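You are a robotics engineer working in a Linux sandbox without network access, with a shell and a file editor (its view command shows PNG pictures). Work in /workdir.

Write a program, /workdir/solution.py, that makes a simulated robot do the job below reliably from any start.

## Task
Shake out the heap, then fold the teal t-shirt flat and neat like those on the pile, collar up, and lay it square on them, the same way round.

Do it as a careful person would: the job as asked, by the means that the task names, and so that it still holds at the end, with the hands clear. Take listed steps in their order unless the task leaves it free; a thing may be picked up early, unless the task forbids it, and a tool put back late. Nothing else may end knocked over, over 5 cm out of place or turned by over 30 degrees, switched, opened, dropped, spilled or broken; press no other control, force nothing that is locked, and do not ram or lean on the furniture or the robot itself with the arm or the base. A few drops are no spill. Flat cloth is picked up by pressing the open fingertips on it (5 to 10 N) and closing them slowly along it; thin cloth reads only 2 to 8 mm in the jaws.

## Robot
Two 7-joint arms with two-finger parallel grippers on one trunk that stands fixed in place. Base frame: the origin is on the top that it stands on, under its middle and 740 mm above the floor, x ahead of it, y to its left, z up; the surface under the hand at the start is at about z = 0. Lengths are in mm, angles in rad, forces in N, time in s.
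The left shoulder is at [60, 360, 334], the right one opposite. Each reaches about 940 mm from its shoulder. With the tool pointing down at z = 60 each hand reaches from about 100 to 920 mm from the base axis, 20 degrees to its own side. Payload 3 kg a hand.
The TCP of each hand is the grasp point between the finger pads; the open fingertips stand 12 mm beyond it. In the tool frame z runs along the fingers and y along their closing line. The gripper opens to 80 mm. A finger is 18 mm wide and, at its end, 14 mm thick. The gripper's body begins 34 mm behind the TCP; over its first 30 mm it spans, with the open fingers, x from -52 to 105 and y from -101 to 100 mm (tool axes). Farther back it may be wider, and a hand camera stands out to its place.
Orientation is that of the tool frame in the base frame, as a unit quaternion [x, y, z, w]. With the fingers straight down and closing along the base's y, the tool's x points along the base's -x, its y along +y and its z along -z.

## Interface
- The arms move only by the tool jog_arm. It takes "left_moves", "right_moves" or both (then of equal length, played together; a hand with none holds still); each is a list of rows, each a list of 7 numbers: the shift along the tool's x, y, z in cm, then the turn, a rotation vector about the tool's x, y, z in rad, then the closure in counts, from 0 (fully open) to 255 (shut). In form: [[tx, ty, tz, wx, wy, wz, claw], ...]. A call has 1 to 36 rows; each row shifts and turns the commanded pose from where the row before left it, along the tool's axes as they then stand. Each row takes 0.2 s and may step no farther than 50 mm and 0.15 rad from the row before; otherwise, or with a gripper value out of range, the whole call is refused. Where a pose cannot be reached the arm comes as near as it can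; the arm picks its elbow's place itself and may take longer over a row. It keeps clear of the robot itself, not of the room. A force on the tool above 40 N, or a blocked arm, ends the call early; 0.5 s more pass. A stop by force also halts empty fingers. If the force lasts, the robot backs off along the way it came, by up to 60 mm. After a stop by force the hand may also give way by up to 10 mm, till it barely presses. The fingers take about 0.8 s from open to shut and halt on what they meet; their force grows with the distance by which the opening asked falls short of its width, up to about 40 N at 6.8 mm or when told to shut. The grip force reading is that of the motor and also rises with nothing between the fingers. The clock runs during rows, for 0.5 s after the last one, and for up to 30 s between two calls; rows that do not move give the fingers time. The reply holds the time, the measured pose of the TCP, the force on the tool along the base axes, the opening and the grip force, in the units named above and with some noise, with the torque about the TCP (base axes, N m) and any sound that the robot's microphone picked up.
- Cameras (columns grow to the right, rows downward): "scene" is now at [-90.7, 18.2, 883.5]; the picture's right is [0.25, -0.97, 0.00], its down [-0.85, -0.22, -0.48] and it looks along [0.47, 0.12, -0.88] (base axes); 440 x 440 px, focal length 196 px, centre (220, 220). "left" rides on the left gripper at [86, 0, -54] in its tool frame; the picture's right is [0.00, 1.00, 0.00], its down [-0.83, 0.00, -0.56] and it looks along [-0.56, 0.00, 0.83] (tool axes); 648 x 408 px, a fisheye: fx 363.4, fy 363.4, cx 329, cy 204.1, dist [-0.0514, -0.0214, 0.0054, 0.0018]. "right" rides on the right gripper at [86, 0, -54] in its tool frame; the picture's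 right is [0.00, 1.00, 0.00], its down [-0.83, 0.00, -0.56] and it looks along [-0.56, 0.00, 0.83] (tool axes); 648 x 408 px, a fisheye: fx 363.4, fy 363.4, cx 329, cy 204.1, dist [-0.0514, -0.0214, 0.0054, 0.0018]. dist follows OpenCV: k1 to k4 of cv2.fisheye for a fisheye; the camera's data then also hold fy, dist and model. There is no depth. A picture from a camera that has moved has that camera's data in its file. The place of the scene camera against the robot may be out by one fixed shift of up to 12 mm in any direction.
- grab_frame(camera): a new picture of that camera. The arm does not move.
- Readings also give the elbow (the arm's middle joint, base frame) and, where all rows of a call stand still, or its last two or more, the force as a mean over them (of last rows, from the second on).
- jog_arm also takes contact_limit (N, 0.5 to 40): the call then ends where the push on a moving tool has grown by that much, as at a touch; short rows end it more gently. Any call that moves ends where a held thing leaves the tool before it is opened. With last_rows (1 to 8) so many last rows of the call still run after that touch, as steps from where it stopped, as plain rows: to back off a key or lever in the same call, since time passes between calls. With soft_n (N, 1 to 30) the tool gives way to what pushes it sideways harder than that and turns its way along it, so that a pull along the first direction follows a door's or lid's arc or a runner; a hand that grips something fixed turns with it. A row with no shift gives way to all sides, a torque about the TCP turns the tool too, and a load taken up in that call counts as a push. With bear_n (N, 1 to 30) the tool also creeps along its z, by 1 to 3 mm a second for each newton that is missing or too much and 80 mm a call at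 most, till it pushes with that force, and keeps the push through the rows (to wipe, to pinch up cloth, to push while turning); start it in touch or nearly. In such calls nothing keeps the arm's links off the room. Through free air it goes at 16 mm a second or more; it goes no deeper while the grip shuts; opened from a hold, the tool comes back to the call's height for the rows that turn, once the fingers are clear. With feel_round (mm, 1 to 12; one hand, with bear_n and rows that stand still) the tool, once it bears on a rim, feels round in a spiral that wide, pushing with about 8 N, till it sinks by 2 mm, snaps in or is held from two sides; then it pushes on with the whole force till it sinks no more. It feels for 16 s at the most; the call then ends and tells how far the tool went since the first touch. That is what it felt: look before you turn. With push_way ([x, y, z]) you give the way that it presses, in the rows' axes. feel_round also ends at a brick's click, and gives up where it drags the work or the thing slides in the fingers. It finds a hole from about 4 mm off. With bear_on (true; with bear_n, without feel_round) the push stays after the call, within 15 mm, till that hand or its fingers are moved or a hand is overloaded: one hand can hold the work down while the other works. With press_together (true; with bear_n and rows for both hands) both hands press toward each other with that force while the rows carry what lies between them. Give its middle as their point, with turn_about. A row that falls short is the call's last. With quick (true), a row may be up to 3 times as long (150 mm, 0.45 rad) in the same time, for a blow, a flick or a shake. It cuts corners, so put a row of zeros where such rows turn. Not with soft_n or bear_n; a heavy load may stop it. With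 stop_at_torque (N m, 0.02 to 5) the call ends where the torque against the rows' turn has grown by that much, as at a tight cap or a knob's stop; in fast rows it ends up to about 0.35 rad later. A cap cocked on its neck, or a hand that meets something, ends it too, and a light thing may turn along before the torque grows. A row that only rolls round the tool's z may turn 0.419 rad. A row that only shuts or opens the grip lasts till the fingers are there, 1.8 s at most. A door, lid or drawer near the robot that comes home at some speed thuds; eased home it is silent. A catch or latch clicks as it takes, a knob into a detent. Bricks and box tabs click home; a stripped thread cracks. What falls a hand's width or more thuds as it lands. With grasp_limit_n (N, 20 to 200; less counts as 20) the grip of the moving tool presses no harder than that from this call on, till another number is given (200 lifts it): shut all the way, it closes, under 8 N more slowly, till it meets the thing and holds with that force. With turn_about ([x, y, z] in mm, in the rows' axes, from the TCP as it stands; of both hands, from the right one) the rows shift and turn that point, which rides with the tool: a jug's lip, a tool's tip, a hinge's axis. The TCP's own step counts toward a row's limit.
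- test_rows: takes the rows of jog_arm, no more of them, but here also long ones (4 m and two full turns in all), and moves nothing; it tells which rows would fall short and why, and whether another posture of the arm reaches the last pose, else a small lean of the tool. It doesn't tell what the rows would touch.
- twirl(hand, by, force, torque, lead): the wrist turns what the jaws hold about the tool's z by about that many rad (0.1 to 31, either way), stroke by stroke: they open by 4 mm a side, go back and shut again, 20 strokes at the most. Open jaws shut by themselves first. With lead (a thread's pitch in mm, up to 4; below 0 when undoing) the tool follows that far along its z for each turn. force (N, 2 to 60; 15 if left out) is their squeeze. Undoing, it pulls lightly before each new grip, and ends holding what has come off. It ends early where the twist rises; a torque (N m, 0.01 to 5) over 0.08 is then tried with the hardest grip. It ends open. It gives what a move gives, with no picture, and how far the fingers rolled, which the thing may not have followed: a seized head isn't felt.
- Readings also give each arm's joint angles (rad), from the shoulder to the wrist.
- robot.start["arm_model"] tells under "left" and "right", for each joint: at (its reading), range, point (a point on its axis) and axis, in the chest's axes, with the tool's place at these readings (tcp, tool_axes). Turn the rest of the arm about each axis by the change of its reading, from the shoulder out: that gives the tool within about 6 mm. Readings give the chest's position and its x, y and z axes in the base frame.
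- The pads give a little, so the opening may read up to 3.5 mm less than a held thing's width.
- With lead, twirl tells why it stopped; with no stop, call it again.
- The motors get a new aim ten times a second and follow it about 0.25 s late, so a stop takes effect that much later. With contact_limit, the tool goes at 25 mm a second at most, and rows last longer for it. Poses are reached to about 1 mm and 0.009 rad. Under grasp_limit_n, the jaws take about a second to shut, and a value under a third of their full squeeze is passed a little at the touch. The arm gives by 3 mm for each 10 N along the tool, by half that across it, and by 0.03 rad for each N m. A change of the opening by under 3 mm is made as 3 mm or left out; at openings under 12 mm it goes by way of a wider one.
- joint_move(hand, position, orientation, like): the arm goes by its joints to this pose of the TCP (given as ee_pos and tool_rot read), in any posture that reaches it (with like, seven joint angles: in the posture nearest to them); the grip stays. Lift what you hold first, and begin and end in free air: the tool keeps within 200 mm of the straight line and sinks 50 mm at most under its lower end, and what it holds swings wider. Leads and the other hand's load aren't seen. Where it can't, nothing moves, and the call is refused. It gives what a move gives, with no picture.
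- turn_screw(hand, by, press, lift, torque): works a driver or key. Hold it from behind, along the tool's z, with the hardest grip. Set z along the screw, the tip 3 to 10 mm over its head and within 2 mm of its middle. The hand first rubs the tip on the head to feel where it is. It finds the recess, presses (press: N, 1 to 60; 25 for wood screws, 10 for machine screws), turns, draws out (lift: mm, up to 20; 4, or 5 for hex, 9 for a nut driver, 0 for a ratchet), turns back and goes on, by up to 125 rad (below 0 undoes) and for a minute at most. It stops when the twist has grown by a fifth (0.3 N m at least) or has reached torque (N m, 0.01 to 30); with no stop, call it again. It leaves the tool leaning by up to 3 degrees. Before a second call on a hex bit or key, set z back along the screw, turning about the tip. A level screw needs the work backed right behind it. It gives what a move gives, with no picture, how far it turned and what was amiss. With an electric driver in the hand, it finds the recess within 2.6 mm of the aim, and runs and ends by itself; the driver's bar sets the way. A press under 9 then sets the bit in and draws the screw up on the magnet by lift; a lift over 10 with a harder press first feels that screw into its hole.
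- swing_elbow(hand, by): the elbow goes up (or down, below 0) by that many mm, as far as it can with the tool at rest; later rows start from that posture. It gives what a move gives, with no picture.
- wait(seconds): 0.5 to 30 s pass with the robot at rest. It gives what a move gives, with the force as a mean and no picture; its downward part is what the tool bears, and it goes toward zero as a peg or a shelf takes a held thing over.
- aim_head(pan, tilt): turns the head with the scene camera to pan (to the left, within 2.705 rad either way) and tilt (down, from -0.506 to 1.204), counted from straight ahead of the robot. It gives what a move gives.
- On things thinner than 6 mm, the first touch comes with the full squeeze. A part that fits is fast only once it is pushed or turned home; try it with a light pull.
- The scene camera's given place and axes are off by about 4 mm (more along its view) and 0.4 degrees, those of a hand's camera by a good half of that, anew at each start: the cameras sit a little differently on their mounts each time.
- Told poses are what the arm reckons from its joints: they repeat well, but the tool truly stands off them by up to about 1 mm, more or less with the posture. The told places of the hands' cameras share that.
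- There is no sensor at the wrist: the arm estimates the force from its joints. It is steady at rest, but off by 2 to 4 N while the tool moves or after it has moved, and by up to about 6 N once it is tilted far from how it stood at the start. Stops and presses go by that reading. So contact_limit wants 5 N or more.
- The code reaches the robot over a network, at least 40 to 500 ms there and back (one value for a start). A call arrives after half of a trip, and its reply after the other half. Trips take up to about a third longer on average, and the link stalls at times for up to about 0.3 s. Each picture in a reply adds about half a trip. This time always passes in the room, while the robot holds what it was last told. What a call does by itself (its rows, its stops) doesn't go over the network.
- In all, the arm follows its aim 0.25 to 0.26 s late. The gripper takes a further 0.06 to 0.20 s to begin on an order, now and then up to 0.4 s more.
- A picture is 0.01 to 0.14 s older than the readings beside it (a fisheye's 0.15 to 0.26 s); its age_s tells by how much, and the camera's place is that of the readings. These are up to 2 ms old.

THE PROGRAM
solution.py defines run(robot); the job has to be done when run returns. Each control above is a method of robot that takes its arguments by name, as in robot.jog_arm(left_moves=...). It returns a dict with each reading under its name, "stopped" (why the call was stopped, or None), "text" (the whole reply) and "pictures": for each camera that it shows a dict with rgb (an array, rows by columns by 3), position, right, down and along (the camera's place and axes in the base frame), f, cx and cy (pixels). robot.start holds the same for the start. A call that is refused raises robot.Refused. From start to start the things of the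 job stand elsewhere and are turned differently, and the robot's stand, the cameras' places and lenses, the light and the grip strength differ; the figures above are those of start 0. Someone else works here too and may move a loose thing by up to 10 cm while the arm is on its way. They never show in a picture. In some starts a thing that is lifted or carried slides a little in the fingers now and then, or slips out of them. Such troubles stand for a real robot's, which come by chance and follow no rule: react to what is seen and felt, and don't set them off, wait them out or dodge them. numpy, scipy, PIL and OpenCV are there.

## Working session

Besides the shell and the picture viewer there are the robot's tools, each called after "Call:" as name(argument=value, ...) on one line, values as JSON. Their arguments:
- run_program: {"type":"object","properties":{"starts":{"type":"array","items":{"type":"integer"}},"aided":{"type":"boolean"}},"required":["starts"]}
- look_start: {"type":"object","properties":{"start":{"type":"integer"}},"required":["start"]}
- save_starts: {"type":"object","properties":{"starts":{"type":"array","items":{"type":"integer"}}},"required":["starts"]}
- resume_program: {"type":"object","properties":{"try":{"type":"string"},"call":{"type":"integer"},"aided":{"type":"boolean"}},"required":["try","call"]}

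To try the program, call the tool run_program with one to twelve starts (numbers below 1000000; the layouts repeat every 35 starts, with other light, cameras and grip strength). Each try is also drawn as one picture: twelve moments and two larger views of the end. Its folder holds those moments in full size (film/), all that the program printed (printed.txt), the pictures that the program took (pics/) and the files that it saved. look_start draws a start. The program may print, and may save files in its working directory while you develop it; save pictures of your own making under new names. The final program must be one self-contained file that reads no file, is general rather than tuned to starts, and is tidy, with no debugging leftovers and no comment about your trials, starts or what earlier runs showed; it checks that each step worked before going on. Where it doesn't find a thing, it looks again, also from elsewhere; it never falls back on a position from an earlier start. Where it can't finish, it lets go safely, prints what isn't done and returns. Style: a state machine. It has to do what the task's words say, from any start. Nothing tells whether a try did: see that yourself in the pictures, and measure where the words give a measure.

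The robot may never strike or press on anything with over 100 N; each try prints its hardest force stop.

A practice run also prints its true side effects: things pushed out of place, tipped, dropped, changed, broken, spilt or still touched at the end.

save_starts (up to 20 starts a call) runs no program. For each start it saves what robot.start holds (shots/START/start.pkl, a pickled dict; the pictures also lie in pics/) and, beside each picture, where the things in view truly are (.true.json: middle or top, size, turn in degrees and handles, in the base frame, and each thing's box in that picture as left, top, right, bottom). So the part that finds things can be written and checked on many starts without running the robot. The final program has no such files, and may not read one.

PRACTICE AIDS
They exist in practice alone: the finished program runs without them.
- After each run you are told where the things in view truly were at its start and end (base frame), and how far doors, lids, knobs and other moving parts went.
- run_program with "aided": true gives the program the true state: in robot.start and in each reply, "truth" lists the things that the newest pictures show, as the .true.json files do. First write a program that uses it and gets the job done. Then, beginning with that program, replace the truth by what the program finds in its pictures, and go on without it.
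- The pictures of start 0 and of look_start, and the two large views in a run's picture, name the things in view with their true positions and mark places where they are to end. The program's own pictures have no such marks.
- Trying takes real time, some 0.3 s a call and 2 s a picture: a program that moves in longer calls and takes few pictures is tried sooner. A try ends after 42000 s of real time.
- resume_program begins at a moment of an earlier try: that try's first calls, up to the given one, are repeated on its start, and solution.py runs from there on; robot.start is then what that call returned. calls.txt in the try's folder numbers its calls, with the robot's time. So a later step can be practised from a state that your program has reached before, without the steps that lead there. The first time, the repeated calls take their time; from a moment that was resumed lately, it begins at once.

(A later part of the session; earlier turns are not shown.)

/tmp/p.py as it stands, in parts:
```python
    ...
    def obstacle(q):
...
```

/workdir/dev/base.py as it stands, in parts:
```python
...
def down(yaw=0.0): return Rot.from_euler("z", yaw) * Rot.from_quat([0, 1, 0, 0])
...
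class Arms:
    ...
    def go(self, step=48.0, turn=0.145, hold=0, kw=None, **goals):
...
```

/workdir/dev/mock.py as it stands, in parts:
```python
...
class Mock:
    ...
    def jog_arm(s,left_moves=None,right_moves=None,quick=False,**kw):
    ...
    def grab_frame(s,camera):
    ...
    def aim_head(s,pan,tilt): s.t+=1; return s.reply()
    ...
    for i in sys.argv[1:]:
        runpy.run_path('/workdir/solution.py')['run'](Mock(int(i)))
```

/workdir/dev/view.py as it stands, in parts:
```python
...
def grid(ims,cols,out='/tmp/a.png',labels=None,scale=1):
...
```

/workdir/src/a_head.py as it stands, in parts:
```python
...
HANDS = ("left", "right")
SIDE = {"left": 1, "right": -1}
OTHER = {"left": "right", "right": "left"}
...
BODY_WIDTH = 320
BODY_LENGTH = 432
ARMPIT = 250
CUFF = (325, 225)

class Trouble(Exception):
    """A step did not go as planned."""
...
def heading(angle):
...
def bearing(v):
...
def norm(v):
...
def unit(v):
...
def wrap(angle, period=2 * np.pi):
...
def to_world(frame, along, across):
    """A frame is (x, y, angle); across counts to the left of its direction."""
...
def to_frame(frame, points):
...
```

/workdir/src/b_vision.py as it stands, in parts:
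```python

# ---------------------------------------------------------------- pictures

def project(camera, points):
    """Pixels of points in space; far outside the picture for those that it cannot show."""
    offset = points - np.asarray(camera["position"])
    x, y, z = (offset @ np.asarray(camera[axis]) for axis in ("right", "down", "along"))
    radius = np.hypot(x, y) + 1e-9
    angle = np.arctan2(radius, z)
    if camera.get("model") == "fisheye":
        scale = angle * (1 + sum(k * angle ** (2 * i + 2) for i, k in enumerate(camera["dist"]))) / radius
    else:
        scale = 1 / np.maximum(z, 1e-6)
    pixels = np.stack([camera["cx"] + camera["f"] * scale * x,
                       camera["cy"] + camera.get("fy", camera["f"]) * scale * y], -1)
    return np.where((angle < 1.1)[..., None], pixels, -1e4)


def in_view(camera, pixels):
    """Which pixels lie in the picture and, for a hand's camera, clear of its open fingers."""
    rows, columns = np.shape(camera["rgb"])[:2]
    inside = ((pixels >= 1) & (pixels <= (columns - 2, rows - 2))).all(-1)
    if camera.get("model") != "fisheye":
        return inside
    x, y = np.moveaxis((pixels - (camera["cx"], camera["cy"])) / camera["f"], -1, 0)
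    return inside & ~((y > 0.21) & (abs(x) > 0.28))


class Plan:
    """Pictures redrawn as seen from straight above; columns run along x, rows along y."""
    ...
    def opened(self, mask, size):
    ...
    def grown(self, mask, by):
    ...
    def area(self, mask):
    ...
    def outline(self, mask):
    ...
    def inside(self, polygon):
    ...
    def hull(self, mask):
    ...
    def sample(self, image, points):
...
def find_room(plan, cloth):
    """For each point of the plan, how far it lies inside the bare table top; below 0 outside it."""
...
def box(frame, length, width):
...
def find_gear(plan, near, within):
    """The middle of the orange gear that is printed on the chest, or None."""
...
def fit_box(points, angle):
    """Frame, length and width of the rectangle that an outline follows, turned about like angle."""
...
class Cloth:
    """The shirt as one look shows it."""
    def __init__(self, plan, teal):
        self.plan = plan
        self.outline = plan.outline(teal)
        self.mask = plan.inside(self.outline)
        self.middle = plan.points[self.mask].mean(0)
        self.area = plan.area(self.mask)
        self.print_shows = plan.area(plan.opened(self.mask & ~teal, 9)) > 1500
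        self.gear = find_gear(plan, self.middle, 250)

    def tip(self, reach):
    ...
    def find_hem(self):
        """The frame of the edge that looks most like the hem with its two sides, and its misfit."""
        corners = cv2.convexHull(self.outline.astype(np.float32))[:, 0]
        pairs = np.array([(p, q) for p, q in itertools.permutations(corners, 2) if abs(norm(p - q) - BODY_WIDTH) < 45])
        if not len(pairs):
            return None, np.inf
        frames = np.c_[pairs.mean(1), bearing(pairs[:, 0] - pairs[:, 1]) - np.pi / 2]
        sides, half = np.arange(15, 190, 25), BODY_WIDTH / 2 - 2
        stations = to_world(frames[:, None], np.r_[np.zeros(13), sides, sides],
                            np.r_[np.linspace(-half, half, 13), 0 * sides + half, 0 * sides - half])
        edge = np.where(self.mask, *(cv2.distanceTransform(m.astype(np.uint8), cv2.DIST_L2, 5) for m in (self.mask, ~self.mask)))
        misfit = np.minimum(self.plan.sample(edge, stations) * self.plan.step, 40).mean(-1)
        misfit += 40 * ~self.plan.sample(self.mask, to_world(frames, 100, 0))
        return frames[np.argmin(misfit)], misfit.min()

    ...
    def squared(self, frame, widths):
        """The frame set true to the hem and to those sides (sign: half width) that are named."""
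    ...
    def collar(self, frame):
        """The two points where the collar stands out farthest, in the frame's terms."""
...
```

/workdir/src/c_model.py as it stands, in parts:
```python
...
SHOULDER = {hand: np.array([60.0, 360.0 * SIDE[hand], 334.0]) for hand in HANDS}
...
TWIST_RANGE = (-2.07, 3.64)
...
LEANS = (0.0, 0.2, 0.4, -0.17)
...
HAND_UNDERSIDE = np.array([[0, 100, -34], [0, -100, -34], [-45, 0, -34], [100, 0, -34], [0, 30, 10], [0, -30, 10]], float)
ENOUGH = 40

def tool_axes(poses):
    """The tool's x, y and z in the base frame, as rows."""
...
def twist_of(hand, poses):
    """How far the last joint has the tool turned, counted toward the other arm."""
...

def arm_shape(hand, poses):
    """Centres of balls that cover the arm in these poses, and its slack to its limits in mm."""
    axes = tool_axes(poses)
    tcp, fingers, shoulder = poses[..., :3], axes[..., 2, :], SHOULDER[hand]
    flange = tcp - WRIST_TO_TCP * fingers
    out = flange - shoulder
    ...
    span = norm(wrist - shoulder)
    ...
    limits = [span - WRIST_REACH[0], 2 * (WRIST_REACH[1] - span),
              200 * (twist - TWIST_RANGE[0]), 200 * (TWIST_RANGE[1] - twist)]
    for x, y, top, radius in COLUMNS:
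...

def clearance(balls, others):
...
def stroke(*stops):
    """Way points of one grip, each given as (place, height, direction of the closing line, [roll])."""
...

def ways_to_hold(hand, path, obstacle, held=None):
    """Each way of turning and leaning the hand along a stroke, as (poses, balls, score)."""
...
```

View /tmp/a.png

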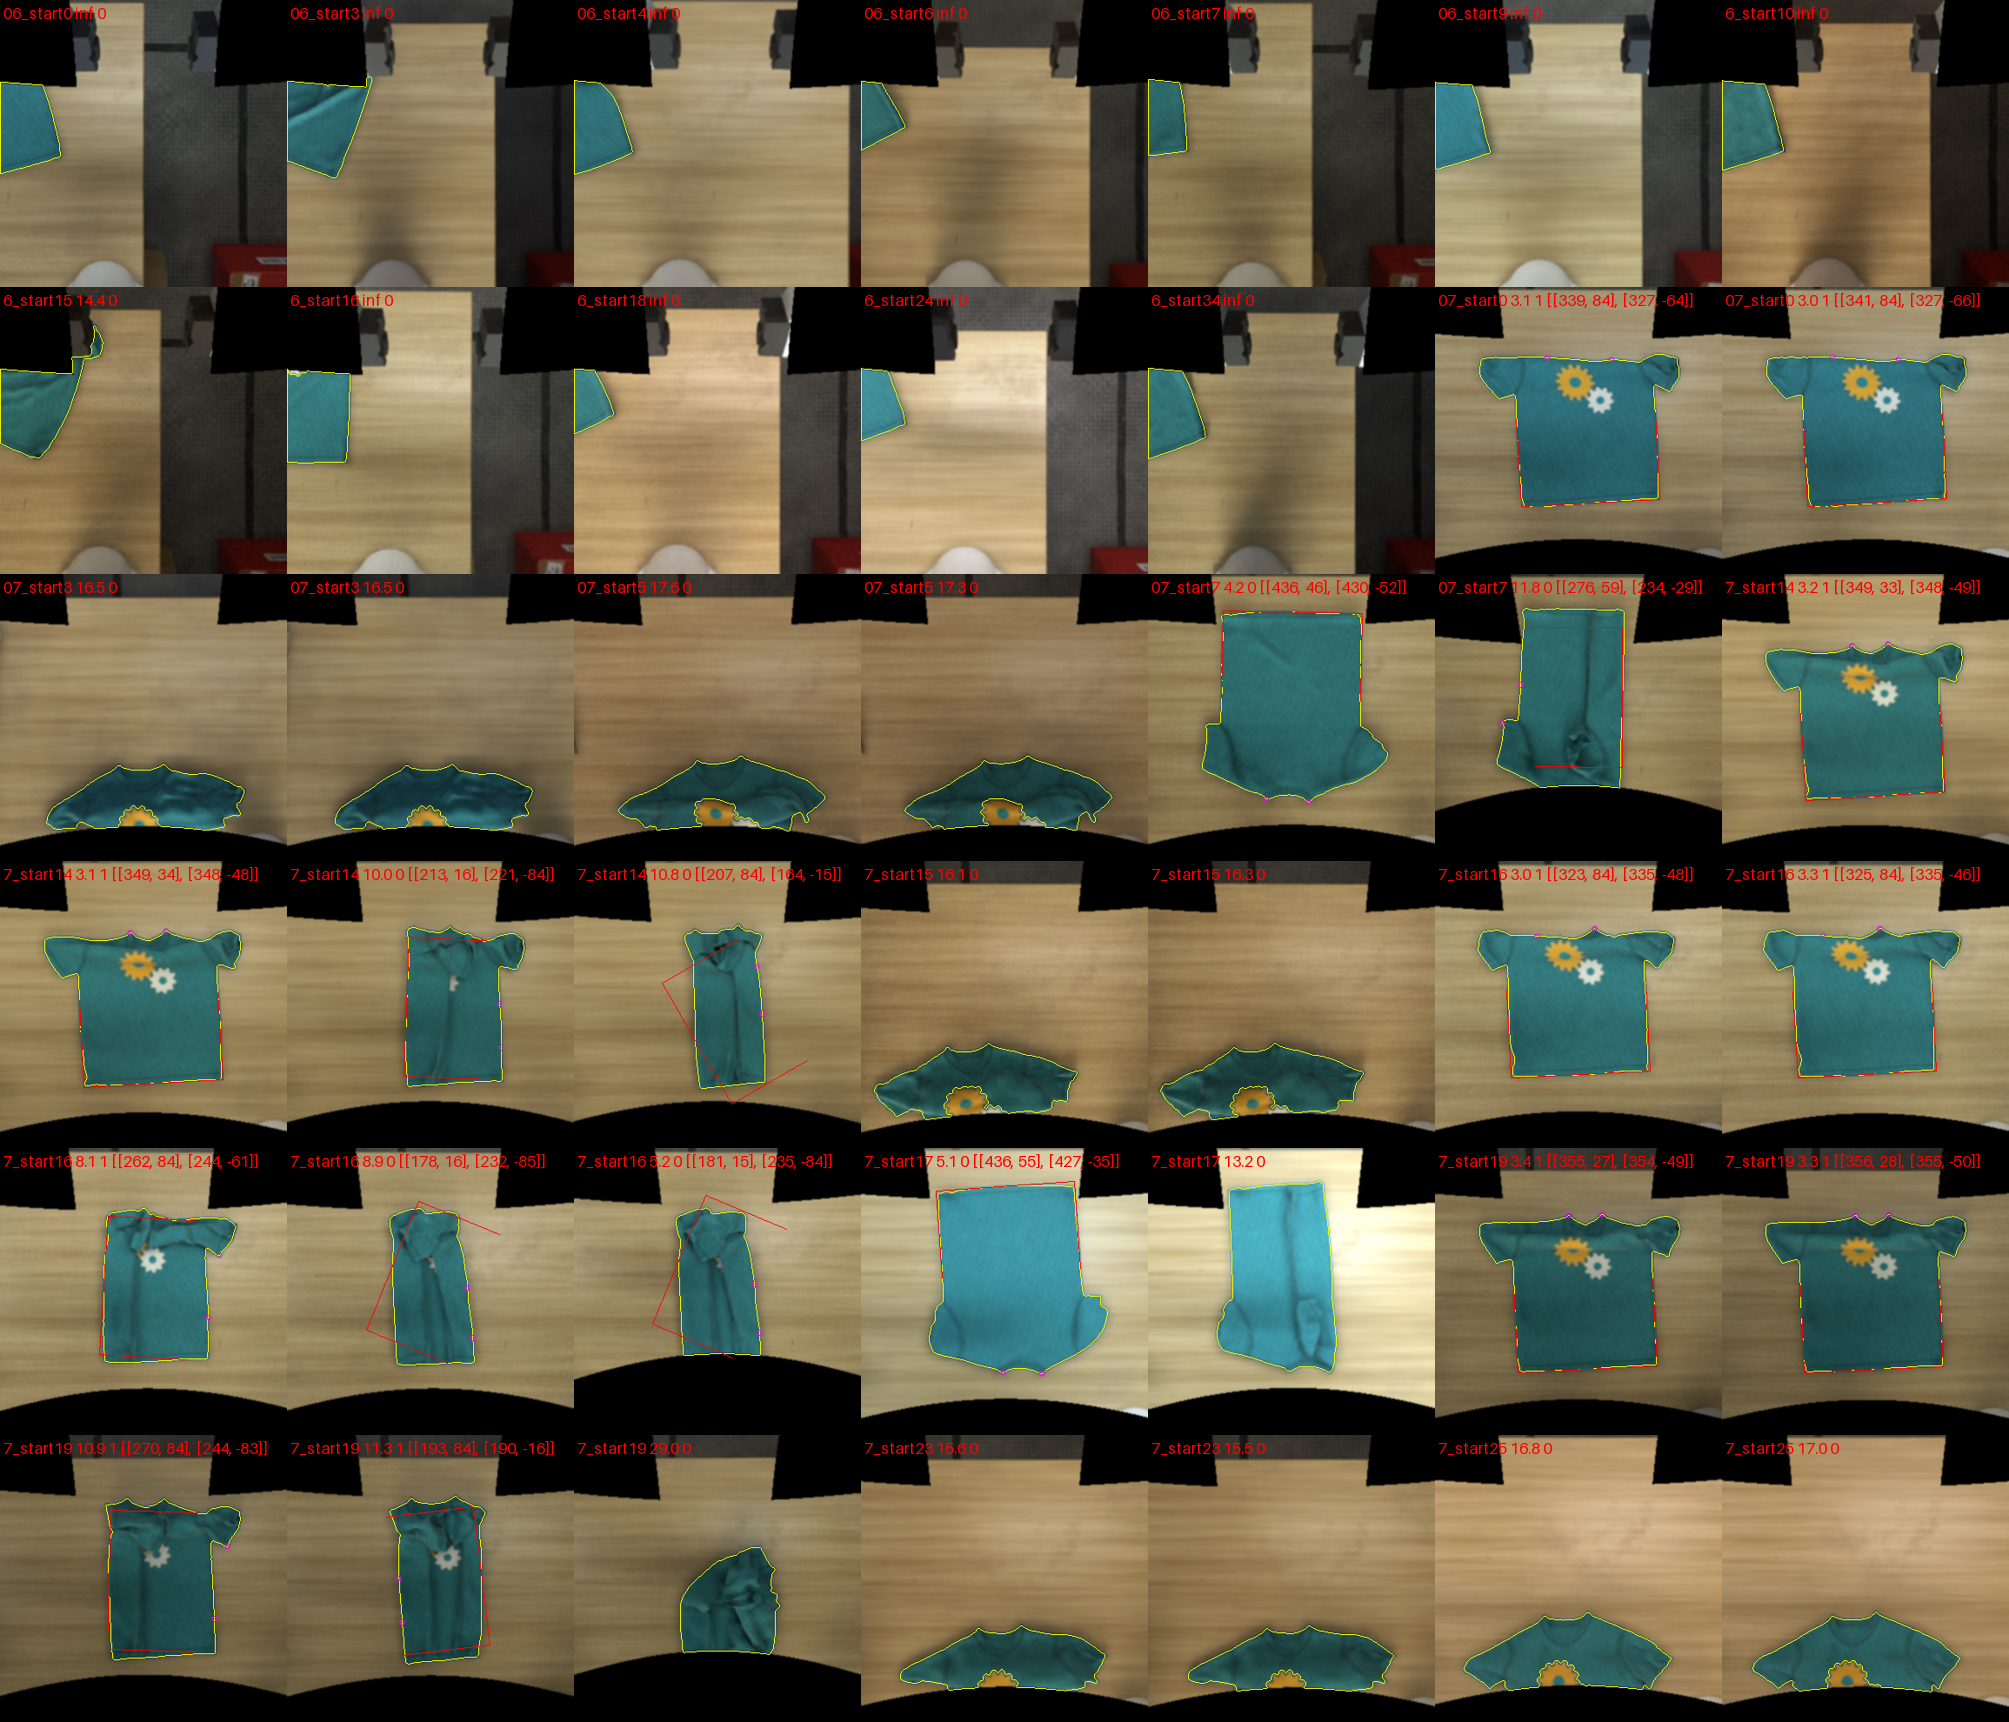

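```bash
cd /workdir; python3 - <<'EOF'
s=open('src/b_vision.py').read()
s=s.replace("(abs(x) > 0.28)","(abs(x) > 0.3)")
s=s.replace('''        self.print_shows = plan.area(plan.opened(self.mask & ~teal, 9)) > 1500
        self.gear = find_gear(plan, self.middle, 250)
''','''        self.gear = find_gear(plan, self.middle, 200)
        self.print_shows = self.gear is not None or plan.area(plan.opened(self.mask & ~teal, 9)) > 1500
''')
s=s.replace('''        misfit += 40 * ~self.plan.sample(self.mask, to_world(frames, 100, 0))
''','''        along, across = (grid.ravel() for grid in np.meshgrid((40, 100, 160), (-120, -60, 0, 60, 120)))
        misfit += 5 * (~self.plan.sample(self.mask, to_world(frames[:, None], along, across))).sum(-1)
''')
open('src/b_vision.py','w').write(s)
s=open('src/c_model.py').read()
i=s.index('def ways_to_hold')
s=s[:i]+'''def ways_to_hold(hand, path, turns, obstacle, held):
    """Each way of turning and leaning the hand along a stroke, as (poses, balls, slack, cost)."""
    for turn in turns:
        yaw = path[..., 3] + turn - np.pi / 2
        if held is None:
            twists = twist_of(hand, np.concatenate([path[..., :3], yaw[..., None]], -1))
            off_middle = -SIDE[hand] * ((twists.max(-1) + twists.min(-1)) / 2 - np.mean(TWIST_RANGE))
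            half_turns = [-np.floor(off_middle / np.pi) - more for more in (0, 1)]
        else:
            half_turns = [np.round((held[3] - yaw[..., 0]) / np.pi)]
        for half_turn, lean in itertools.product(half_turns, LEANS):
            flip = np.pi * half_turn[..., None]
            angles = np.stack(np.broadcast_arrays(yaw + flip, lean, path[..., 4] * np.cos(flip)), -1)
            poses = np.concatenate([path[..., :3], angles], -1)
            balls, slack = arm_shape(hand, poses, obstacle)
            cost = 12 * abs(lean) + 5 * abs(turn) + abs(twist_of(hand, poses) - 0.5).mean(-1)
            yield poses, balls, np.minimum(slack.min(-1), ENOUGH), cost


def best_hold(paths, obstacle, turns=None, hands=None, held=None):
    """The best hands, turns and leans for strokes that are played together, for many candidates.

    Gives a score for each candidate (about the least slack in mm) and each hand's poses, which
    are NaN for a hand that takes no part. turns lists for each stroke by what angles its closing
    line may be changed; held gives the present poses of hands that already hold the cloth.
    """
    best = np.full(len(paths[0]), -np.inf)
    chosen = {hand: np.full(paths[0].shape[:-1] + (6,), np.nan) for hand in HANDS}
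    for order in [hands] if hands else itertools.permutations(HANDS, len(paths)):
        options = [list(ways_to_hold(hand, path, free, obstacle, held[hand] if held else None))
                   for hand, path, free in zip(order, paths, turns or [[0]] * 2)]
        for choice in itertools.product(*options):
            poses, balls, slacks, costs = zip(*choice)
            score = np.min(slacks, 0) - sum(costs)
            hopeful = np.flatnonzero(score > best)
            if len(order) == 2 and len(hopeful):
                apart = clearance(balls[0][hopeful], balls[1][hopeful]).min(-1)
                score[hopeful] = np.minimum(score[hopeful], apart - sum(costs)[hopeful])
            better = score > best
            best[better] = score[better]
            for hand in HANDS:
                chosen[hand][better] = poses[order.index(hand)][better] if hand in order else np.nan
    return best, chosen


def search(room_for, arms_for, angles):
    """Frames on the table with their scores, best first: a coarse sweep, then tries round the best."""
    frames = np.array(list(itertools.product(np.arange(60, 780, 20), np.arange(-480, 480, 20), angles)))
    frames = frames[np.argsort(-room_for(frames))[:700]]
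    scores = room_for(frames) + arms_for(frames)
    random = np.random.default_rng(0)
    for spread in (16, 8):
        best = np.repeat(frames[np.argsort(-scores)[:25]], 10, 0)
        tries = best + random.normal(0, (spread, spread, spread / 200), best.shape)
        frames, scores = np.r_[frames, tries], np.r_[scores, room_for(tries) + arms_for(tries)]
    order = np.argsort(-scores)
    return frames[order], scores[order]
'''
s=s.replace("def arm_shape(hand, poses):","def arm_shape(hand, poses, obstacle):")
s=s.replace("200 * (TWIST_RANGE[1] - twist)]","200 * (TWIST_RANGE[1] - twist),\n              obstacle(tcp[..., None, :] + HAND_UNDERSIDE @ axes).min(-1)]")
open('src/c_model.py','w').write(s)
EOF
cat > src/d_arms.py <<'EOF'


# ---------------------------------------------------------------- moving the arms

PARKED = {hand: np.array([340, 540 * SIDE[hand], 380, 0.3 * SIDE[hand], 0, 0]) for hand in HANDS}
SHUT = 255


def claw_for(opening):
    return round(SHUT * (1 - opening / 80))


def route(hand, start, goal, bulge):
    """Poses from start to goal in a sweep round the shoulder, bulging (outward, upward) half way."""
    ends = np.array([start, goal], float)
    offsets = ends[:, :2] - SHOULDER[hand][:2]
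    ends[:, :2] = np.c_[norm(offsets), bearing(offsets)]
    share = np.linspace(0, 1, 13)[:, None]
    poses = ends[0] + share * (ends[1] - ends[0]) + 4 * share * (1 - share) * [bulge[0], 0, bulge[1], 0, 0, 0]
    poses[:, :2] = SHOULDER[hand][:2] + poses[:, :1] * heading(poses[:, 1])
    return poses


def padded(poses, before, after):
    return np.pad(poses, ((before, after), (0, 0)), "edge")


class Arms:
    def __init__(self, robot, obstacle):
        self.robot, self.obstacle = robot, obstacle
        self.reading = robot.start
        self.pose = {hand: self.measured(hand) for hand in HANDS}
        self.claw = {hand: 0 for hand in HANDS}

    def measured(self, hand):
        place = np.array(self.reading[hand + "_ee_pos"], float)
        x, y, _ = Rotation.from_quat(self.reading[hand + "_tool_rot"]).as_matrix().T
        about = bearing(place - SHOULDER[hand]) + SIDE[hand] * self.reading[hand + "_joint angles"][6]
        lean = np.arcsin(x[2])
        return np.r_[place, about + wrap(bearing(-x) - about), lean, np.arcsin(np.clip(-y[2] / np.cos(lean), -1, 1))]

    def holds(self, hand):
        return self.claw[hand] == SHUT and self.reading[hand + "_width"] > 0.7

    def play(self, paths, claws=None, **options):
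        """Go through these poses, one a row, and check that the last is reached."""
        count = len(next(iter(paths.values())))
        moves = {}
        for hand, path in paths.items():
            poses = np.vstack([self.pose[hand], path])
            axes = tool_axes(poses)
            shifts = np.einsum("nij,nj->ni", axes[:-1], np.diff(poses[:, :3], axis=0)) / 10
            turns = Rotation.from_matrix(axes[:-1] @ axes[1:].swapaxes(1, 2)).as_rotvec()
            closures = np.broadcast_to(self.claw[hand] if claws is None else claws, count)
            moves[hand] = [[*map(float, row), int(closure)] for row, closure in zip(np.c_[shifts, turns], closures)]
        for first in range(0, count, 36):
            last = min(first + 36, count) - 1
            self.reading = self.robot.jog_arm(**{hand + "_moves": moves[hand][first:last + 1] for hand in paths}, **options)
            astray = False
            for hand, path in paths.items():
                now = self.measured(hand)
                self.claw[hand] = moves[hand][last][6]
                self.pose[hand] = np.r_[now[:3], path[last][3:]]
                astray |= "bear_n" not in options and norm(now[:3] - path[last][:3]) > 15
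                astray |= norm(wrap(now[3:] - path[last][3:])) > 0.07
            if self.reading["stopped"] or astray:
                self.pose.update({hand: self.measured(hand) for hand in paths})
                raise Trouble(self.reading["stopped"] or "a hand fell short of its way")

    def move(self, stops, claw=None, step=46.0, rest=0):
        """Go through way points at a steady pace, both hands in time with each other."""
        stops = np.array([np.vstack([self.pose[hand], way]) for hand, way in stops.items()]), list(stops)
        (ways, hands), legs = stops, np.diff(stops[0], axis=1)
        rows = np.maximum(norm(legs[..., :3]) / step, abs(legs[..., 3:]).sum(-1) / 0.14).max(0)
        clock = np.r_[0, np.cumsum(rows + 1e-6)]
        ticks = np.linspace(0, clock[-1], int(np.ceil(clock[-1])) + 1)[1:]
        paths = {hand: padded(np.stack([np.interp(ticks, clock, column) for column in way.T], -1), 0, rest)
                 for hand, way in zip(hands, ways)}
        self.play(paths, claw)

    def travel(self, goals, claw=None):
        """Bring empty hands to these poses by a way that keeps the arms clear of each other."""
        routes = {}
        for hand in HANDS:
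            start = self.pose[hand]
            if hand not in goals:
                routes[hand] = [start[None]]
                continue
            routes[hand] = [route(hand, start, goals[hand], bulge) for bulge in ((0, 0), (0, 70), (70, 40), (0, 220))]
            routes[hand].append(np.r_[route(hand, start, PARKED[hand], (0, 70)), route(hand, PARKED[hand], goals[hand], (0, 70))])
        best, best_score = None, -np.inf
        for left, right in itertools.product(routes["left"], routes["right"]):
            for waits in ((0, 0), (len(right), 0), (0, len(left))):
                total = max(len(left) + waits[0], len(right) + waits[1])
                ways = {hand: padded(way, wait, total - wait - len(way)) for hand, way, wait in zip(HANDS, (left, right), waits)}
                (left_balls, left_slack), (right_balls, right_slack) = (arm_shape(h, ways[h], self.obstacle) for h in HANDS)
                slack = np.minimum(np.minimum(left_slack, right_slack), clearance(left_balls, right_balls))
                slack -= np.minimum(np.linspace(slack[0], slack[-1], total), ENOUGH) - ENOUGH
                length = np.max([norm(np.diff(way[:, :3], axis=0)) for way in ways.values()], 0).sum()
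                score = min(slack.min(), ENOUGH - 1) - length / 60
                if score > best_score:
                    best, best_score = ways, score
        self.move({hand: best[hand] for hand in goals}, claw)

    def pinch(self, stops, opening):
        """Come down on the cloth from the first way point to the second, press and close along it."""
        claw = claw_for(opening)
        self.travel({hand: stops[hand][0] if hand in stops else PARKED[hand]
                     for hand in HANDS if not self.holds(hand)})
        self.move({hand: way[1:2] for hand, way in stops.items()}, claw, step=30.0)
        claws = [claw, claw, *np.linspace(claw, SHUT, 4)[1:], SHUT]
        self.play({hand: np.tile(self.pose[hand], (len(claws), 1)) for hand in stops}, claws, bear_n=7)
        self.check_hold(stops)

    def check_hold(self, hands):
        for hand in hands:
            if not self.holds(hand):
                raise Trouble(f"the {hand} hand has no cloth")

    def let_go(self, stops, opening=28):
        """Open the fingers a little and leave by these way points."""
        self.play({hand: self.pose[hand][None] for hand in stops}, claw_for(opening))
        self.move(stops, step=35.0)
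EOF
cat > src/e_job.py <<'EOF'


# ---------------------------------------------------------------- strokes with the cloth
# Each takes an array of frames and gives the way points of one grip for each of them.

PRESS = 16       # height of the TCP when the fingertips just meet flat cloth
CLEAR = 110      # height at which a hand is clear of it
STRIP_WIDTH = 184
PACKET_LENGTH = 222
GATHERED = 16    # cloth that a pinch takes up and gives back when it opens
CUFF_SPAN = 440
PILE_TOP = 51
TUNE = dict(carry_inset=10, carry_gap=44, carry_roll=0.0, carry_drag=0, hem_step=46.0, hem_drag=0, half_across=70)


def flip_stroke(frames, start, end, closing, land, parts):
    """Pinch at start, carry the cloth over in an arch to end and leave it there."""
    start, end, closing = to_world(frames, *start), to_world(frames, *end), frames[:, 2] + closing
    half = (end - start) / 2
    arch = [(start + half * (1 - np.cos(t)), PRESS + (land - PRESS) * t / np.pi + 0.65 * norm(half) * np.sin(t), closing)
            for t in np.linspace(0, np.pi, parts + 1)]
    beyond = end + 18 * unit(half)
    return stroke((start, CLEAR, closing), *arch, (beyond, land + 25, closing), (beyond, CLEAR, closing))


def side_strokes(frames, sign, corner, sleeve, crease, parts=3):
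    """Fold one side in about a crease; corner and sleeve are (along, out to that side)."""
    return [flip_stroke(frames, (along, sign * out), (along, sign * (2 * crease - out + GATHERED)), np.pi / 2, land, parts)
            for (along, out), land in ((corner, 26), (sleeve, 32))]


def side_turns(sign):
    return [(0, sign * np.pi / 4, np.pi / 2), (0, -sign * np.pi / 4, np.pi / 2)]


def half_strokes(frames, grips, crease, parts=4):
    """Fold the hem up about a crease; grips are (along, across)."""
    return [flip_stroke(frames, (along, across), (2 * crease - along - GATHERED, across), 0, 42, parts)
            for along, across in grips]


def lay_strokes(frames, grips, closing, lift, start, end, signs):
    """Take two grips from where they are, let the cloth hang between them and lay it out.

    start and end are (along, height, half span) in the frames, signs the side of each grip.
    """
    middle, line = np.mean(grips, 0), bearing(grips[0] - grips[1])
    turn = wrap(frames[:, 2] + signs[0] * np.pi / 2 - line)
    over = to_world(frames, start[0], 0)
    stops = [(middle + share * (over - middle), height, line + share * turn,
              (1 - share) * norm(grips[0] - grips[1]) / 2 + share * start[2], share * turn)
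             for share, height in ((0.15, 0.4 * lift), (0.45, 0.85 * lift), (0.75, lift), (1, lift))]
    for share in (0, 0.33, 0.67, 1):
        along, height, span = np.add(start, share * np.subtract(end, start))
        stops.append((to_world(frames, along, 0), height, line + turn, span, turn))
    strokes = []
    for grip, angle, side in zip(grips, closing, (1, -1)):
        way = [(place + side * np.asarray(span)[..., None] * heading(across), height, angle + turned)
               for place, height, across, span, turned in stops]
        away = way[-1][0] + 20 * np.sign(end[0] - start[0]) * heading(frames[:, 2])
        strokes.append(stroke((grip, CLEAR, angle), (grip, PRESS, angle), *way,
                              (away, 50, angle + turn), (away, CLEAR, angle + turn)))
    return strokes


def hem_strokes(frames, grips, closing, signs):
    span = min(norm(grips[0] - grips[1]), BODY_WIDTH - 26) / 2
    return lay_strokes(frames, grips, closing, 480, (BODY_LENGTH + 20, 440, span), (14, 22, span), signs)


def hem_turns():
    return [(0, -np.pi / 4, np.pi / 2), (0, np.pi / 4, np.pi / 2)]


# ---------------------------------------------------------------- the job

class Job:
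    def __init__(self, robot):
        self.robot = robot
        self.arms = Arms(robot, self.above_pile)
        self.pile = None          # frame: its middle, pointing from the collar to the fold
        self.pile_size = None
        self.pile_gear = None
        self.table = self.room = None
        self.places = None        # frames where the shirt can be folded, and their scores
        self.where = None         # about where the shirt is
        self.cloth = None         # the last look at it
        self.frame = None         # its frame, once it lies flat
        self.creases = {}         # sides that are folded in: sign -> half width
        self.hem_lays = 0
        self.missing = "the shirt is not folded"

    # ------------------------------------------------------------ looking

    def above_pile(self, points):
        """How far points of a hand are clear of the pile, which gives a little."""
        if self.pile is None:
            return points[..., 2]
        beside = abs(to_frame(self.pile, points[..., :2])) - np.divide(self.pile_size, 2)
        return 2 * np.maximum(beside.max(-1), points[..., 2] - PILE_TOP + 4)

    def room_at(self, points):
        return self.table.sample(self.room, points)

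    def photograph(self, centre, height):
        """A picture from above a place, by a hand that holds nothing."""
        arms, options = self.arms, []
        free = [hand for hand in HANDS if not arms.holds(hand)]
        for hand, yaw, lower, aside in itertools.product(free, (0, 0.4, -0.4), (0, 60, 120), (0, 80, 160)):
            pose = np.array([centre[0] + 25, centre[1] + aside * SIDE[hand], height - lower, yaw, 0.45, 0])
            pose[:3] -= CAMERA_MOUNT @ tool_axes(pose)
            other = OTHER[hand]
            balls, slack = arm_shape(hand, pose, self.above_pile)
            others, _ = arm_shape(other, PARKED[other] if other in free else arms.pose[other], self.above_pile)
            cost = 10 * abs(yaw) + (lower + aside) / 8 + norm(pose[:3] - arms.pose[hand][:3]) / 200
            options.append((min(slack, clearance(balls, others), ENOUGH) - cost, hand, pose))
        _, hand, pose = max(options, key=lambda option: option[0])
        arms.travel({h: pose if h == hand else PARKED[h] for h in free}, claw=0)
        return self.robot.grab_frame(camera=hand)["pictures"][hand]

    def overview(self):
        """The whole table in the scene camera, with the arms out of the way."""
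        self.arms.travel(PARKED, claw=0)
        self.robot.aim_head(pan=0.0, tilt=0.95)
        return [self.robot.grab_frame(camera="scene")["pictures"]["scene"]]

    def shirt_in(self, cameras, centre, reach, step=2.0):
        """The largest piece of teal that is not the pile, or None."""
        plan = Plan(cameras, centre, reach, 5.0, step)
        corners = box(self.pile, *np.add(self.pile_size, 24))
        hidden = [corners]
        for camera in cameras:
            eye = np.asarray(camera["position"])
            hidden.append(eye[:2] + (corners - eye[:2]) * (eye[2] - 5) / (eye[2] - PILE_TOP))
        pile = plan.inside(cv2.convexHull(np.vstack(hidden).astype(np.float32))[:, 0])
        plan.orange &= ~pile
        blobs = plan.blobs(plan.teal & ~pile & (self.room_at(plan.points) > -150), 2500)
        return Cloth(plan, blobs[0]) if blobs else None

    def look(self, height=600, whole=True):
        """Look at the shirt; again from elsewhere if it is not, or not wholly, in the picture."""
        cameras, centre = [], self.where
        for _ in range(3):
            cameras.append(self.photograph(centre, height))
            cloth = self.shirt_in(cameras, self.where, 430)
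            if cloth is None:
                if not whole:
                    break
                afar = self.shirt_in(self.overview(), (400, 0), 800, 5.0)
                if afar is None:
                    break
                cameras, centre, self.where = [], afar.middle, afar.middle
                continue
            cut = cloth.mask & cloth.plan.grown(~cloth.plan.seen, 6)
            if not whole or not cut.any():
                break
            centre = (cloth.middle + cloth.plan.points[cut].mean(0)) / 2
        if cloth is None:
            raise Trouble("the shirt is not to be seen")
        self.cloth, self.where = cloth, (cloth.outline.min(0) + cloth.outline.max(0)) / 2
        return cloth

    def measure_pile(self, near):
        for _ in range(2):
            plan = Plan([self.photograph(near, 450)], near, 300, PILE_TOP - 12, 1.5)
            gear = find_gear(plan, near, 220)
            blobs = [] if gear is None else [plan.hull(blob) for blob in plan.blobs(plan.teal, 12000)]
            blobs = [blob for blob in blobs if plan.sample(blob, gear)]
            if blobs:
                near = plan.points[blobs[0]].mean(0)
                frame, length, width = fit_box(plan.outline(blobs[0]), bearing(gear - near))
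                if 190 < length < 260 and 150 < width < 220 and plan.seen[plan.grown(blobs[0], 6)].all():
                    self.pile, self.pile_size, self.pile_gear = frame, (length, width), gear
                    return
        raise Trouble("the pile is not to be seen")

    # ------------------------------------------------------------ choosing places and hands

    def fit(self, frames, points, margins):
        """0 if these points of each frame lie that far inside the bare table, else below 0."""
        points = np.r_[points, np.multiply(points, (1, -1))]
        room = self.room_at(to_world(frames[:, None], *points.T))
        middle = to_world(frames, points[:, 0].mean(), 0)
        return (np.minimum(room - np.tile(margins, 2), 0).min(-1) + 0.05 * np.minimum(room - 30, 0).sum(-1)
                - 0.03 * norm(middle - (400, 0)))

    def choose(self, paths, least=-15, **options):
        """The best candidate among strokes, as its number and the poses of the hands that take part."""
        bonus = options.pop("bonus", 0)
        scores, poses = best_hold(paths, self.above_pile, **options)
        best = np.argmax(scores + bonus)
        if scores[best] < least:
            raise Trouble("the arms cannot reach")
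        return best, {hand: way[best] for hand, way in poses.items() if not np.isnan(way[best]).any()}

    def find_places(self):
        """Where the shirt can be laid flat so that every fold is in reach."""
        shape = [(0, 0), (0, 80), (0, 160), (125, 160), (ARMPIT, 195), CUFF, (380, 160), (BODY_LENGTH, 50)]
        margins = (10, 15, 15, -10, -15, -10, -30, -30)

        def arms_for(frames):
            lay = [stroke(*[(to_world(frames, along, across), height, frames[:, 2]) for along, height in ((450, 440), (230, 230), (14, 22))])
                   for across in (146, -146)]
            scores = [best_hold(lay, self.above_pile)[0],
                      best_hold(half_strokes(frames, [(10, 70), (10, -70)], 210), self.above_pile)[0]]
            for sign in (1, -1):
                strokes = side_strokes(frames, sign, (14, 146), (335, 195), STRIP_WIDTH / 2)
                scores.append(best_hold(strokes, self.above_pile, side_turns(sign))[0])
            return np.min(scores, 0) + 0.05 * np.sum(scores, 0)

        frames, scores = search(lambda frames: self.fit(frames, shape, margins), arms_for, np.radians(np.arange(0, 360, 10)))
        self.places = frames[:400], scores[:400]

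    # ------------------------------------------------------------ the states

    def survey(self):
        """Find the pile, the heap and the free part of the table."""
        self.table = plan = Plan(self.overview(), (400, 0), 800, 0.0, 5.0)
        blobs = [blob for blob in plan.blobs(plan.teal, 8000) if 100 < plan.points[blob].mean(0)[0] < 800][:2]
        if len(blobs) < 2:
            raise Trouble("the heap and the pile are not both to be seen")
        heap, pile = sorted(blobs, key=lambda blob: plan.area(plan.orange & plan.hull(blob)))
        self.where = plan.points[heap].mean(0)
        self.measure_pile(plan.points[pile].mean(0))
        self.room = find_room(plan, heap)
        self.find_places()
        return self.assess

    def assess(self):
        """See how far the shirt lies open, and go on from there."""
        self.creases = {}
        cloth = self.look()
        frame, misfit = cloth.find_hem()
        if misfit > 8:
            return self.pick_up
        self.frame = cloth.squared(frame, {1: BODY_WIDTH / 2, -1: BODY_WIDTH / 2})
        shoulders = cloth.end(self.frame, 1, (-130, -90, 90, 130)) - (385, 405, 405, 385)
        short = max(BODY_LENGTH - cloth.collar(self.frame)[:, 0].min(), -shoulders.min())
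        if cloth.print_shows or misfit > 6.5 or short > 14 + 6 * self.hem_lays:
            return self.lay_flat
        return self.fold_side

    def pick_up(self):
        """Pinch the tip that sticks out farthest."""
        cloth = self.cloth
        reach = norm(cloth.outline - cloth.middle) + np.minimum(self.room_at(cloth.outline), 0)
        hand = "right" if self.pile[1] > 0 else "left"
        for _ in range(4):
            tip, way = cloth.tip(reach)
            grip = (tip - 22 * way)[None]
            path = stroke((grip, 170, bearing(way)), (grip, PRESS, bearing(way)), (grip, 330, bearing(way)))
            for hands in ([hand], [OTHER[hand]]):
                scores, poses = best_hold([path], self.above_pile, [(0, 0.5, -0.5)], hands)
                if scores[0] > 0:
                    self.arms.pinch({hands[0]: poses[hands[0]][0]}, 40)
                    self.tip_way = bearing(way)
                    return self.shake
            reach[norm(cloth.outline - tip) < 60] = -np.inf
        raise Trouble("no tip of the shirt is in reach")

    def shake(self):
        """Shake the shirt out from one hand and draw it along the table, so that its far tip shows."""
        arms = self.arms
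        hand = next(hand for hand in HANDS if arms.holds(hand))
        held = arms.pose[hand]
        closing = self.tip_way + wrap(held[3] + np.pi / 2 - self.tip_way, np.pi)

        def draw(frames):
            along = closing + wrap(frames[:, 2] + np.pi - closing)
            return stroke((held[:2], 250, closing), (frames[:, :2], 540, along), (frames[:, :2], 480, along),
                          (to_world(frames, 200, 0), 305, along), (to_world(frames, 400, 0), 130, along))

        def arms_for(frames):
            line = draw(frames)
            tip = stroke(*[(to_world(frames, 60, across), PRESS, frames[:, 2]) for across in (0, -80, 0, 80, 0)])
            drawn = best_hold([line], self.above_pile, hands=[hand], held=arms.pose)[0]
            met = best_hold([line[:, [-1] * 5], tip], self.above_pile, [[0], (0, 0.6, -0.6)], [hand, OTHER[hand]])[0]
            return np.minimum(drawn, met) - 8 * abs(wrap(frames[:, 2] - SIDE[hand] * np.pi / 2))

        shape = [(10, 0), (50, 90), (180, 90), (320, 60)]
        frames, _ = search(lambda frames: self.fit(frames, shape, (20, 20, 0, 0)), arms_for,
                           SIDE[hand] * np.pi / 2 + np.radians(np.arange(-60, 61, 15)))
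        way = self.choose([draw(frames[:1])], hands=[hand], held=arms.pose)[1][hand]
        arms.travel({OTHER[hand]: PARKED[OTHER[hand]]}, claw=0)
        arms.move({hand: way[:2]})
        arms.play({hand: way[1] + np.outer([70, 0, 70, 0, 70, 0, 0, 0], (0, 0, 1, 0, 0, 0))}, quick=True)
        arms.check_hold([hand])
        arms.move({hand: way[2:]})
        self.where = to_world(frames[0], 100, 0)
        return self.spread

    def spread(self):
        """Take the far tip as well, spread the shirt between both hands and lay it down."""
        arms = self.arms
        holder = next(hand for hand in HANDS if arms.holds(hand))
        hand, held = OTHER[holder], arms.pose[holder]
        cloth = self.look(430, whole=False)
        line = np.r_[held[:2], bearing((cloth.middle if cloth.gear is None else cloth.gear) - held[:2])]
        along, across = to_frame(line, cloth.outline).T
        tip, way = cloth.tip(along - 0.3 * abs(across))
        grip = (tip - 16 * way)[None]
        path = stroke((grip, CLEAR, bearing(way)), (grip, PRESS, bearing(way)))
        kept = stroke(*[(held[None, :2], held[2], held[3] + np.pi / 2)] * 2)
        _, stops = self.choose([kept, path], turns=[[0], (0, 0.6, -0.6)], hands=[holder, hand])
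        arms.pinch({hand: stops[hand]}, 40)

        grips = [arms.pose[hand][:2] for hand in HANDS]
        closing = [arms.pose[hand][3] + np.pi / 2 for hand in HANDS]

        def strokes(frames):
            span = CUFF_SPAN / 2
            return [path[:, 2:] for path in lay_strokes(frames, grips, closing, 380, (-27, 320, span), (310, 35, span - 10), (-1, 1))]

        def arms_for(frames):
            corners = [stroke((to_world(frames, 14, across), PRESS, frames[:, 2])) for across in (146, -146)]
            return np.minimum(best_hold(strokes(frames), self.above_pile, hands=HANDS, held=arms.pose)[0],
                              best_hold(corners, self.above_pile, hem_turns())[0])

        shape = [(0, 0), (0, 160), (100, 160), (200, 160), (290, 200)]
        frames, _ = search(lambda frames: self.fit(frames, shape, (35, 35, 10, -10, -20)), arms_for, np.radians(np.arange(100, 270, 10)))
        _, stops = self.choose(strokes(frames[:1]), hands=HANDS, held=arms.pose)
        self.lay(stops)
        self.where = to_world(frames[0], 170, 0)
        return self.assess

    def lay(self, stops, step=46.0):
        """Lift the shirt until it hangs still, lay it out and let go."""
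        self.arms.move({hand: way[:4] for hand, way in stops.items()}, rest=3)
        self.arms.check_hold(stops)
        self.arms.move({hand: way[4:-2] for hand, way in stops.items()}, step=step)
        self.arms.let_go({hand: way[-2:] for hand, way in stops.items()})

    def hem_corner(self, sign):
        """Where to pinch the hem's corner on one side, in the shirt's frame."""
        local = to_frame(self.frame, self.cloth.outline)
        local = local[local[:, 0] < 120]
        return local[np.argmax(sign * local[:, 1] - local[:, 0])] + (14, -14 * sign)

    def lay_flat(self):
        """Hang the shirt from the corners of its hem and lay it out flat, chest down."""
        self.hem_lays += 1
        grips = [to_world(self.frame, *self.hem_corner(sign)) for sign in (1, -1)]
        signs = (-1, 1) if self.cloth.print_shows else (1, -1)
        frames, scores = self.places
        try:
            best, stops = self.choose(hem_strokes(frames, grips, [self.frame[2]] * 2, signs), turns=hem_turns(), bonus=scores)
        except Trouble:
            return self.pick_up
        self.arms.pinch(stops, 36)
        self.lay({hand: way[2:] for hand, way in stops.items()}, TUNE["hem_step"])
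        self.where = to_world(frames[best], BODY_LENGTH / 2, 0)
        return self.assess

    def flip(self, stops, opening):
        self.arms.pinch(stops, opening)
        self.arms.move({hand: way[2:-2] for hand, way in stops.items()}, step=32.0)
        self.arms.check_hold(stops)
        self.arms.let_go({hand: way[-2:] for hand, way in stops.items()})

    def fold_side(self):
        """Fold one side of the body in, with its sleeve."""
        cloth, frame = self.cloth, self.frame
        sign = -next(iter(self.creases)) if self.creases else 1 if heading(frame[2] + np.pi / 2) @ (self.pile - frame)[:2] > 0 else -1
        crease = STRIP_WIDTH / 2
        if self.creases:
            crease += np.clip(crease - self.creases[-sign], -8, 8)
        local = to_frame(frame, cloth.outline) * (1, sign)
        sleeve = local[np.argmax(local[:, 1] + 0.7 * local[:, 0])] - (14, 16)
        strokes = side_strokes(frame[None], sign, self.hem_corner(sign) * (1, sign), sleeve, crease, 10)
        self.flip(self.choose(strokes, turns=side_turns(sign))[1], 36)

        cloth = self.look()
        self.creases[sign] = crease
        open_sides = {side: BODY_WIDTH / 2 for side in (1, -1) if side not in self.creases}
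        self.frame = cloth.squared(frame, open_sides or self.creases)
        edge = cloth.side(self.frame, sign, np.arange(30, 380, 10))
        self.creases[sign] = np.median(edge)
        if abs(self.creases[sign] - crease) > 22 or edge.max() > self.creases[sign] + 25:
            raise Trouble("a side did not fold straight")
        return self.fold_side if open_sides else self.fold_half

    def fold_half(self):
        """Fold the hem up to the shoulders."""
        cloth, frame = self.cloth, self.frame
        crease = cloth.collar(frame)[:, 0].max() - PACKET_LENGTH
        grips = []
        for sign in (1, -1):
            across = sign * (np.median(cloth.side(frame, sign, (25, 35, 45))) - 20)
            grips.append((cloth.end(frame, -1, [across])[0] + 12, across))
        self.flip(self.choose(half_strokes(frame[None], grips, crease, 14), turns=[(0, 0.4, -0.4)] * 2)[1], 42)
        self.where = to_world(frame, crease + PACKET_LENGTH / 2, 0)
        self.measure_pile(self.pile[:2])
        cloth = self.look(450)
        self.frame, length, width = fit_box(cloth.outline, frame[2])
        self.packet = length, width
        if abs(length - PACKET_LENGTH) > 30 or abs(width - STRIP_WIDTH) > 35:
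            raise Trouble("the hem did not fold straight")
        self.missing = "the folded shirt is not on the pile"
        return self.carry

    def carry(self):
        """Lift the folded shirt by the middle of its fold and lay it on the pile, collar first."""
        frame, pile = self.frame, self.pile
        edge = np.median(self.cloth.end(frame, -1, (-10, 0, 10))) + TUNE["carry_inset"]
        far = self.pile_size[0] / 2 - 12
        turns = wrap(pile[2] - frame[2]) + np.array([0, 2 * np.pi, -2 * np.pi])
        start, closing = frame[2] + 0 * turns, frame[2] + turns
        lifted, over = to_world(frame, edge + 170, 0), to_world(pile, far - 235 - TUNE["carry_drag"], 0)
        roll = TUNE["carry_roll"]
        path = stroke((to_world(frame, edge, 0), CLEAR, start), (to_world(frame, edge, 0), 26, start),
                      (to_world(frame, edge + 60, 0), 140, start), (lifted, 320, start),
                      (0.67 * lifted + 0.33 * over, 330, start + turns / 3), (0.33 * lifted + 0.67 * over, 330, start + 2 * turns / 3),
                      (over, 320, closing), (over, PILE_TOP + 215, closing),
                      (to_world(pile, far - 110 - TUNE["carry_drag"], 0), PILE_TOP + 140, closing, roll / 2),
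                      (to_world(pile, far - 20, 0), PILE_TOP + 50, closing, roll), (to_world(pile, far, 0), PILE_TOP + 26, closing, roll),
                      (to_world(pile, far + 20, 0), PILE_TOP + 50, closing, roll), (to_world(pile, far + 20, 0), PILE_TOP + 130, closing))
        _, stops = self.choose([path], bonus=-abs(turns))
        self.arms.pinch(stops, TUNE["carry_gap"])
        self.arms.move({hand: way[2:7] for hand, way in stops.items()}, step=36.0, rest=3)
        self.arms.check_hold(stops)
        self.arms.move({hand: way[7:-2] for hand, way in stops.items()}, step=28.0)
        self.arms.let_go({hand: way[-2:] for hand, way in stops.items()}, 36)
        return self.check

    def check(self):
        self.photograph(self.pile[:2], 450)
        self.photograph(self.pile[:2] - (0, 260), 260)
        self.missing = None
        return None

    def recover(self):
        """After trouble: open the hands low over the table, lift them clear and begin with a new look."""
        arms = self.arms
        holding = [hand for hand in HANDS if arms.holds(hand)]
        high = [hand for hand in holding if arms.pose[hand][2] > 200]
        hand = high[0] if high else None
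        loose = [other for other in HANDS if other != hand]
        arms.let_go({other: np.r_[arms.pose[other][:2], max(arms.pose[other][2], 150), arms.pose[other][3:]][None] for other in loose}, 40)
        if hand:
            self.tip_way = arms.pose[hand][3] + np.pi / 2
            return self.shake
        return self.survey if self.places is None else self.assess


def run(robot):
    job = Job(robot)
    state, reason = job.survey, "too many tries"
    for _ in range(MOST_STEPS):
        try:
            state = state()
        except (Trouble, robot.Refused) as trouble:
            state, reason = job.recover, str(trouble)
        if state is None:
            break
    if job.missing:
        print(f"Not done: {job.missing} ({reason}).")
EOF
sed -i 's/^CUFF = (325, 225)/CUFF = (325, 225)\n\nMOST_STEPS = 40/' src/a_head.py
sed -i 's/^ENOUGH = 40/CAMERA_MOUNT = np.array([86, 0, -54.0])\nENOUGH = 40/' src/c_model.py
cat > dev/debug.py <<'EOF'


# ================= development only
import os, time, traceback, json, pickle
LOG = open("log.txt", "w", buffering=1)
np.set_printoptions(precision=2, suppress=True, linewidth=200)
def log(*a): print(*a, file=LOG)
START = int(os.environ.get("START") or os.getcwd().split("start")[-1].split("_")[0])
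class Spy:
    def __init__(s, r): s.r = r; s.start = r.start; s.Refused = r.Refused; s.n = 0
    def __getattr__(s, name):
        f = getattr(s.r, name)
        def g(**kw):
            t = time.time(); r = f(**kw); s.n += 1
            if name == "jog_arm":
                hs = [h for h in HANDS if h + "_moves" in kw]
                extra = {k: r[k] for k in r if k not in s.start and "joints allow" not in k and k != "truth" and "mean force" not in k}
                log("   %d jog" % s.n, len(kw[hs[0] + "_moves"]), "real %.0f" % (time.time() - t), "t", r["time"], r["stopped"] or "",
                    *[(h[0], np.round(r[h + "_ee_pos"]).astype(int).tolist(), r[h + "_width"], np.round(r[h + "_force"]).astype(int).tolist()) for h in hs], extra or "")
            else:
                log("   %d" % s.n, name, kw, *[{k: v for k, v in t.items() if k != "name"} for t in r.get("truth", []) if t["name"] == "teal t-shirt"])
            return r
        return g
_best_hold = best_hold
def best_hold(paths, *a, **k):
    r = _best_hold(paths, *a, **k)
    if len(paths[0]) <= 3: log("   hold", r[0], {h: p[np.argmax(r[0])][min(1, p.shape[1] - 1)] for h, p in r[1].items() if not np.isnan(p[np.argmax(r[0])]).any()})
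    return r
_search = search
def search(*a):
    t = time.process_time(); r = _search(*a); log("   search", r[0][0], r[1][0].round(1), "cpu %.1f" % (time.process_time() - t)); return r
_choose = Job.choose
def choose(s, paths, *a, **k):
    r = _choose(s, paths, *a, **k)
    if len(paths[0]) > 3: log("   chose", s.places[0][r[0]], s.places[1][r[0]].round(1), {h: p[1] for h, p in r[1].items()})
    return r
Job.choose = choose
def setup(job): return job.survey
def stop(job, state, history): return False
exec(open("/workdir/dev/exp.py").read())
def run(robot):
    job = Job(Spy(robot)); history = []
    state = setup(job); t0 = time.time()
    for _ in range(MOST_STEPS):
        log("STATE", state.__name__, "call", job.robot.n, "t", job.arms.reading["time"], "real %.0f" % (time.time() - t0)); history.append(state.__name__)
        try:
            pickle.dump({k: v for k, v in job.__dict__.items() if k not in ("robot", "arms", "cloth", "table")}, open("job_%03d.pkl" % job.robot.n, "wb"))
            state = state()
        except (Trouble, robot.Refused) as trouble:
            log("TROUBLE", trouble); state = job.recover; history.append("!" + str(trouble)[:40])
        except Exception:
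            log(traceback.format_exc()); history.append("CRASH"); break
        log("   pile", job.pile, job.pile_size and np.round(job.pile_size), "frame", job.frame, "creases", {k: round(float(v)) for k, v in job.creases.items()}, np.round(getattr(job, "packet", 0)))
        if state is None or stop(job, state, history): break
    print(" ".join(history))
EOF
cat > dev/build.sh <<'EOF'
#!/bin/bash
# build.sh [final]
cd /workdir
cat src/a_head.py src/b_vision.py src/c_model.py src/d_arms.py src/e_job.py > solution.py
if [ "$1" != final ]; then python3 - <<'PY'
d=open('/workdir/dev/debug.py').read().replace('exec(open("/workdir/dev/exp.py").read())',open('/workdir/dev/exp.py').read())
open('/workdir/solution.py','a').write(d)
PY
fi
python3 -m py_compile solution.py && rm -rf __pycache__
EOF
chmod +x dev/build.sh; echo "" > dev/exp.py; dev/build.sh
```

```text
(no output)
```

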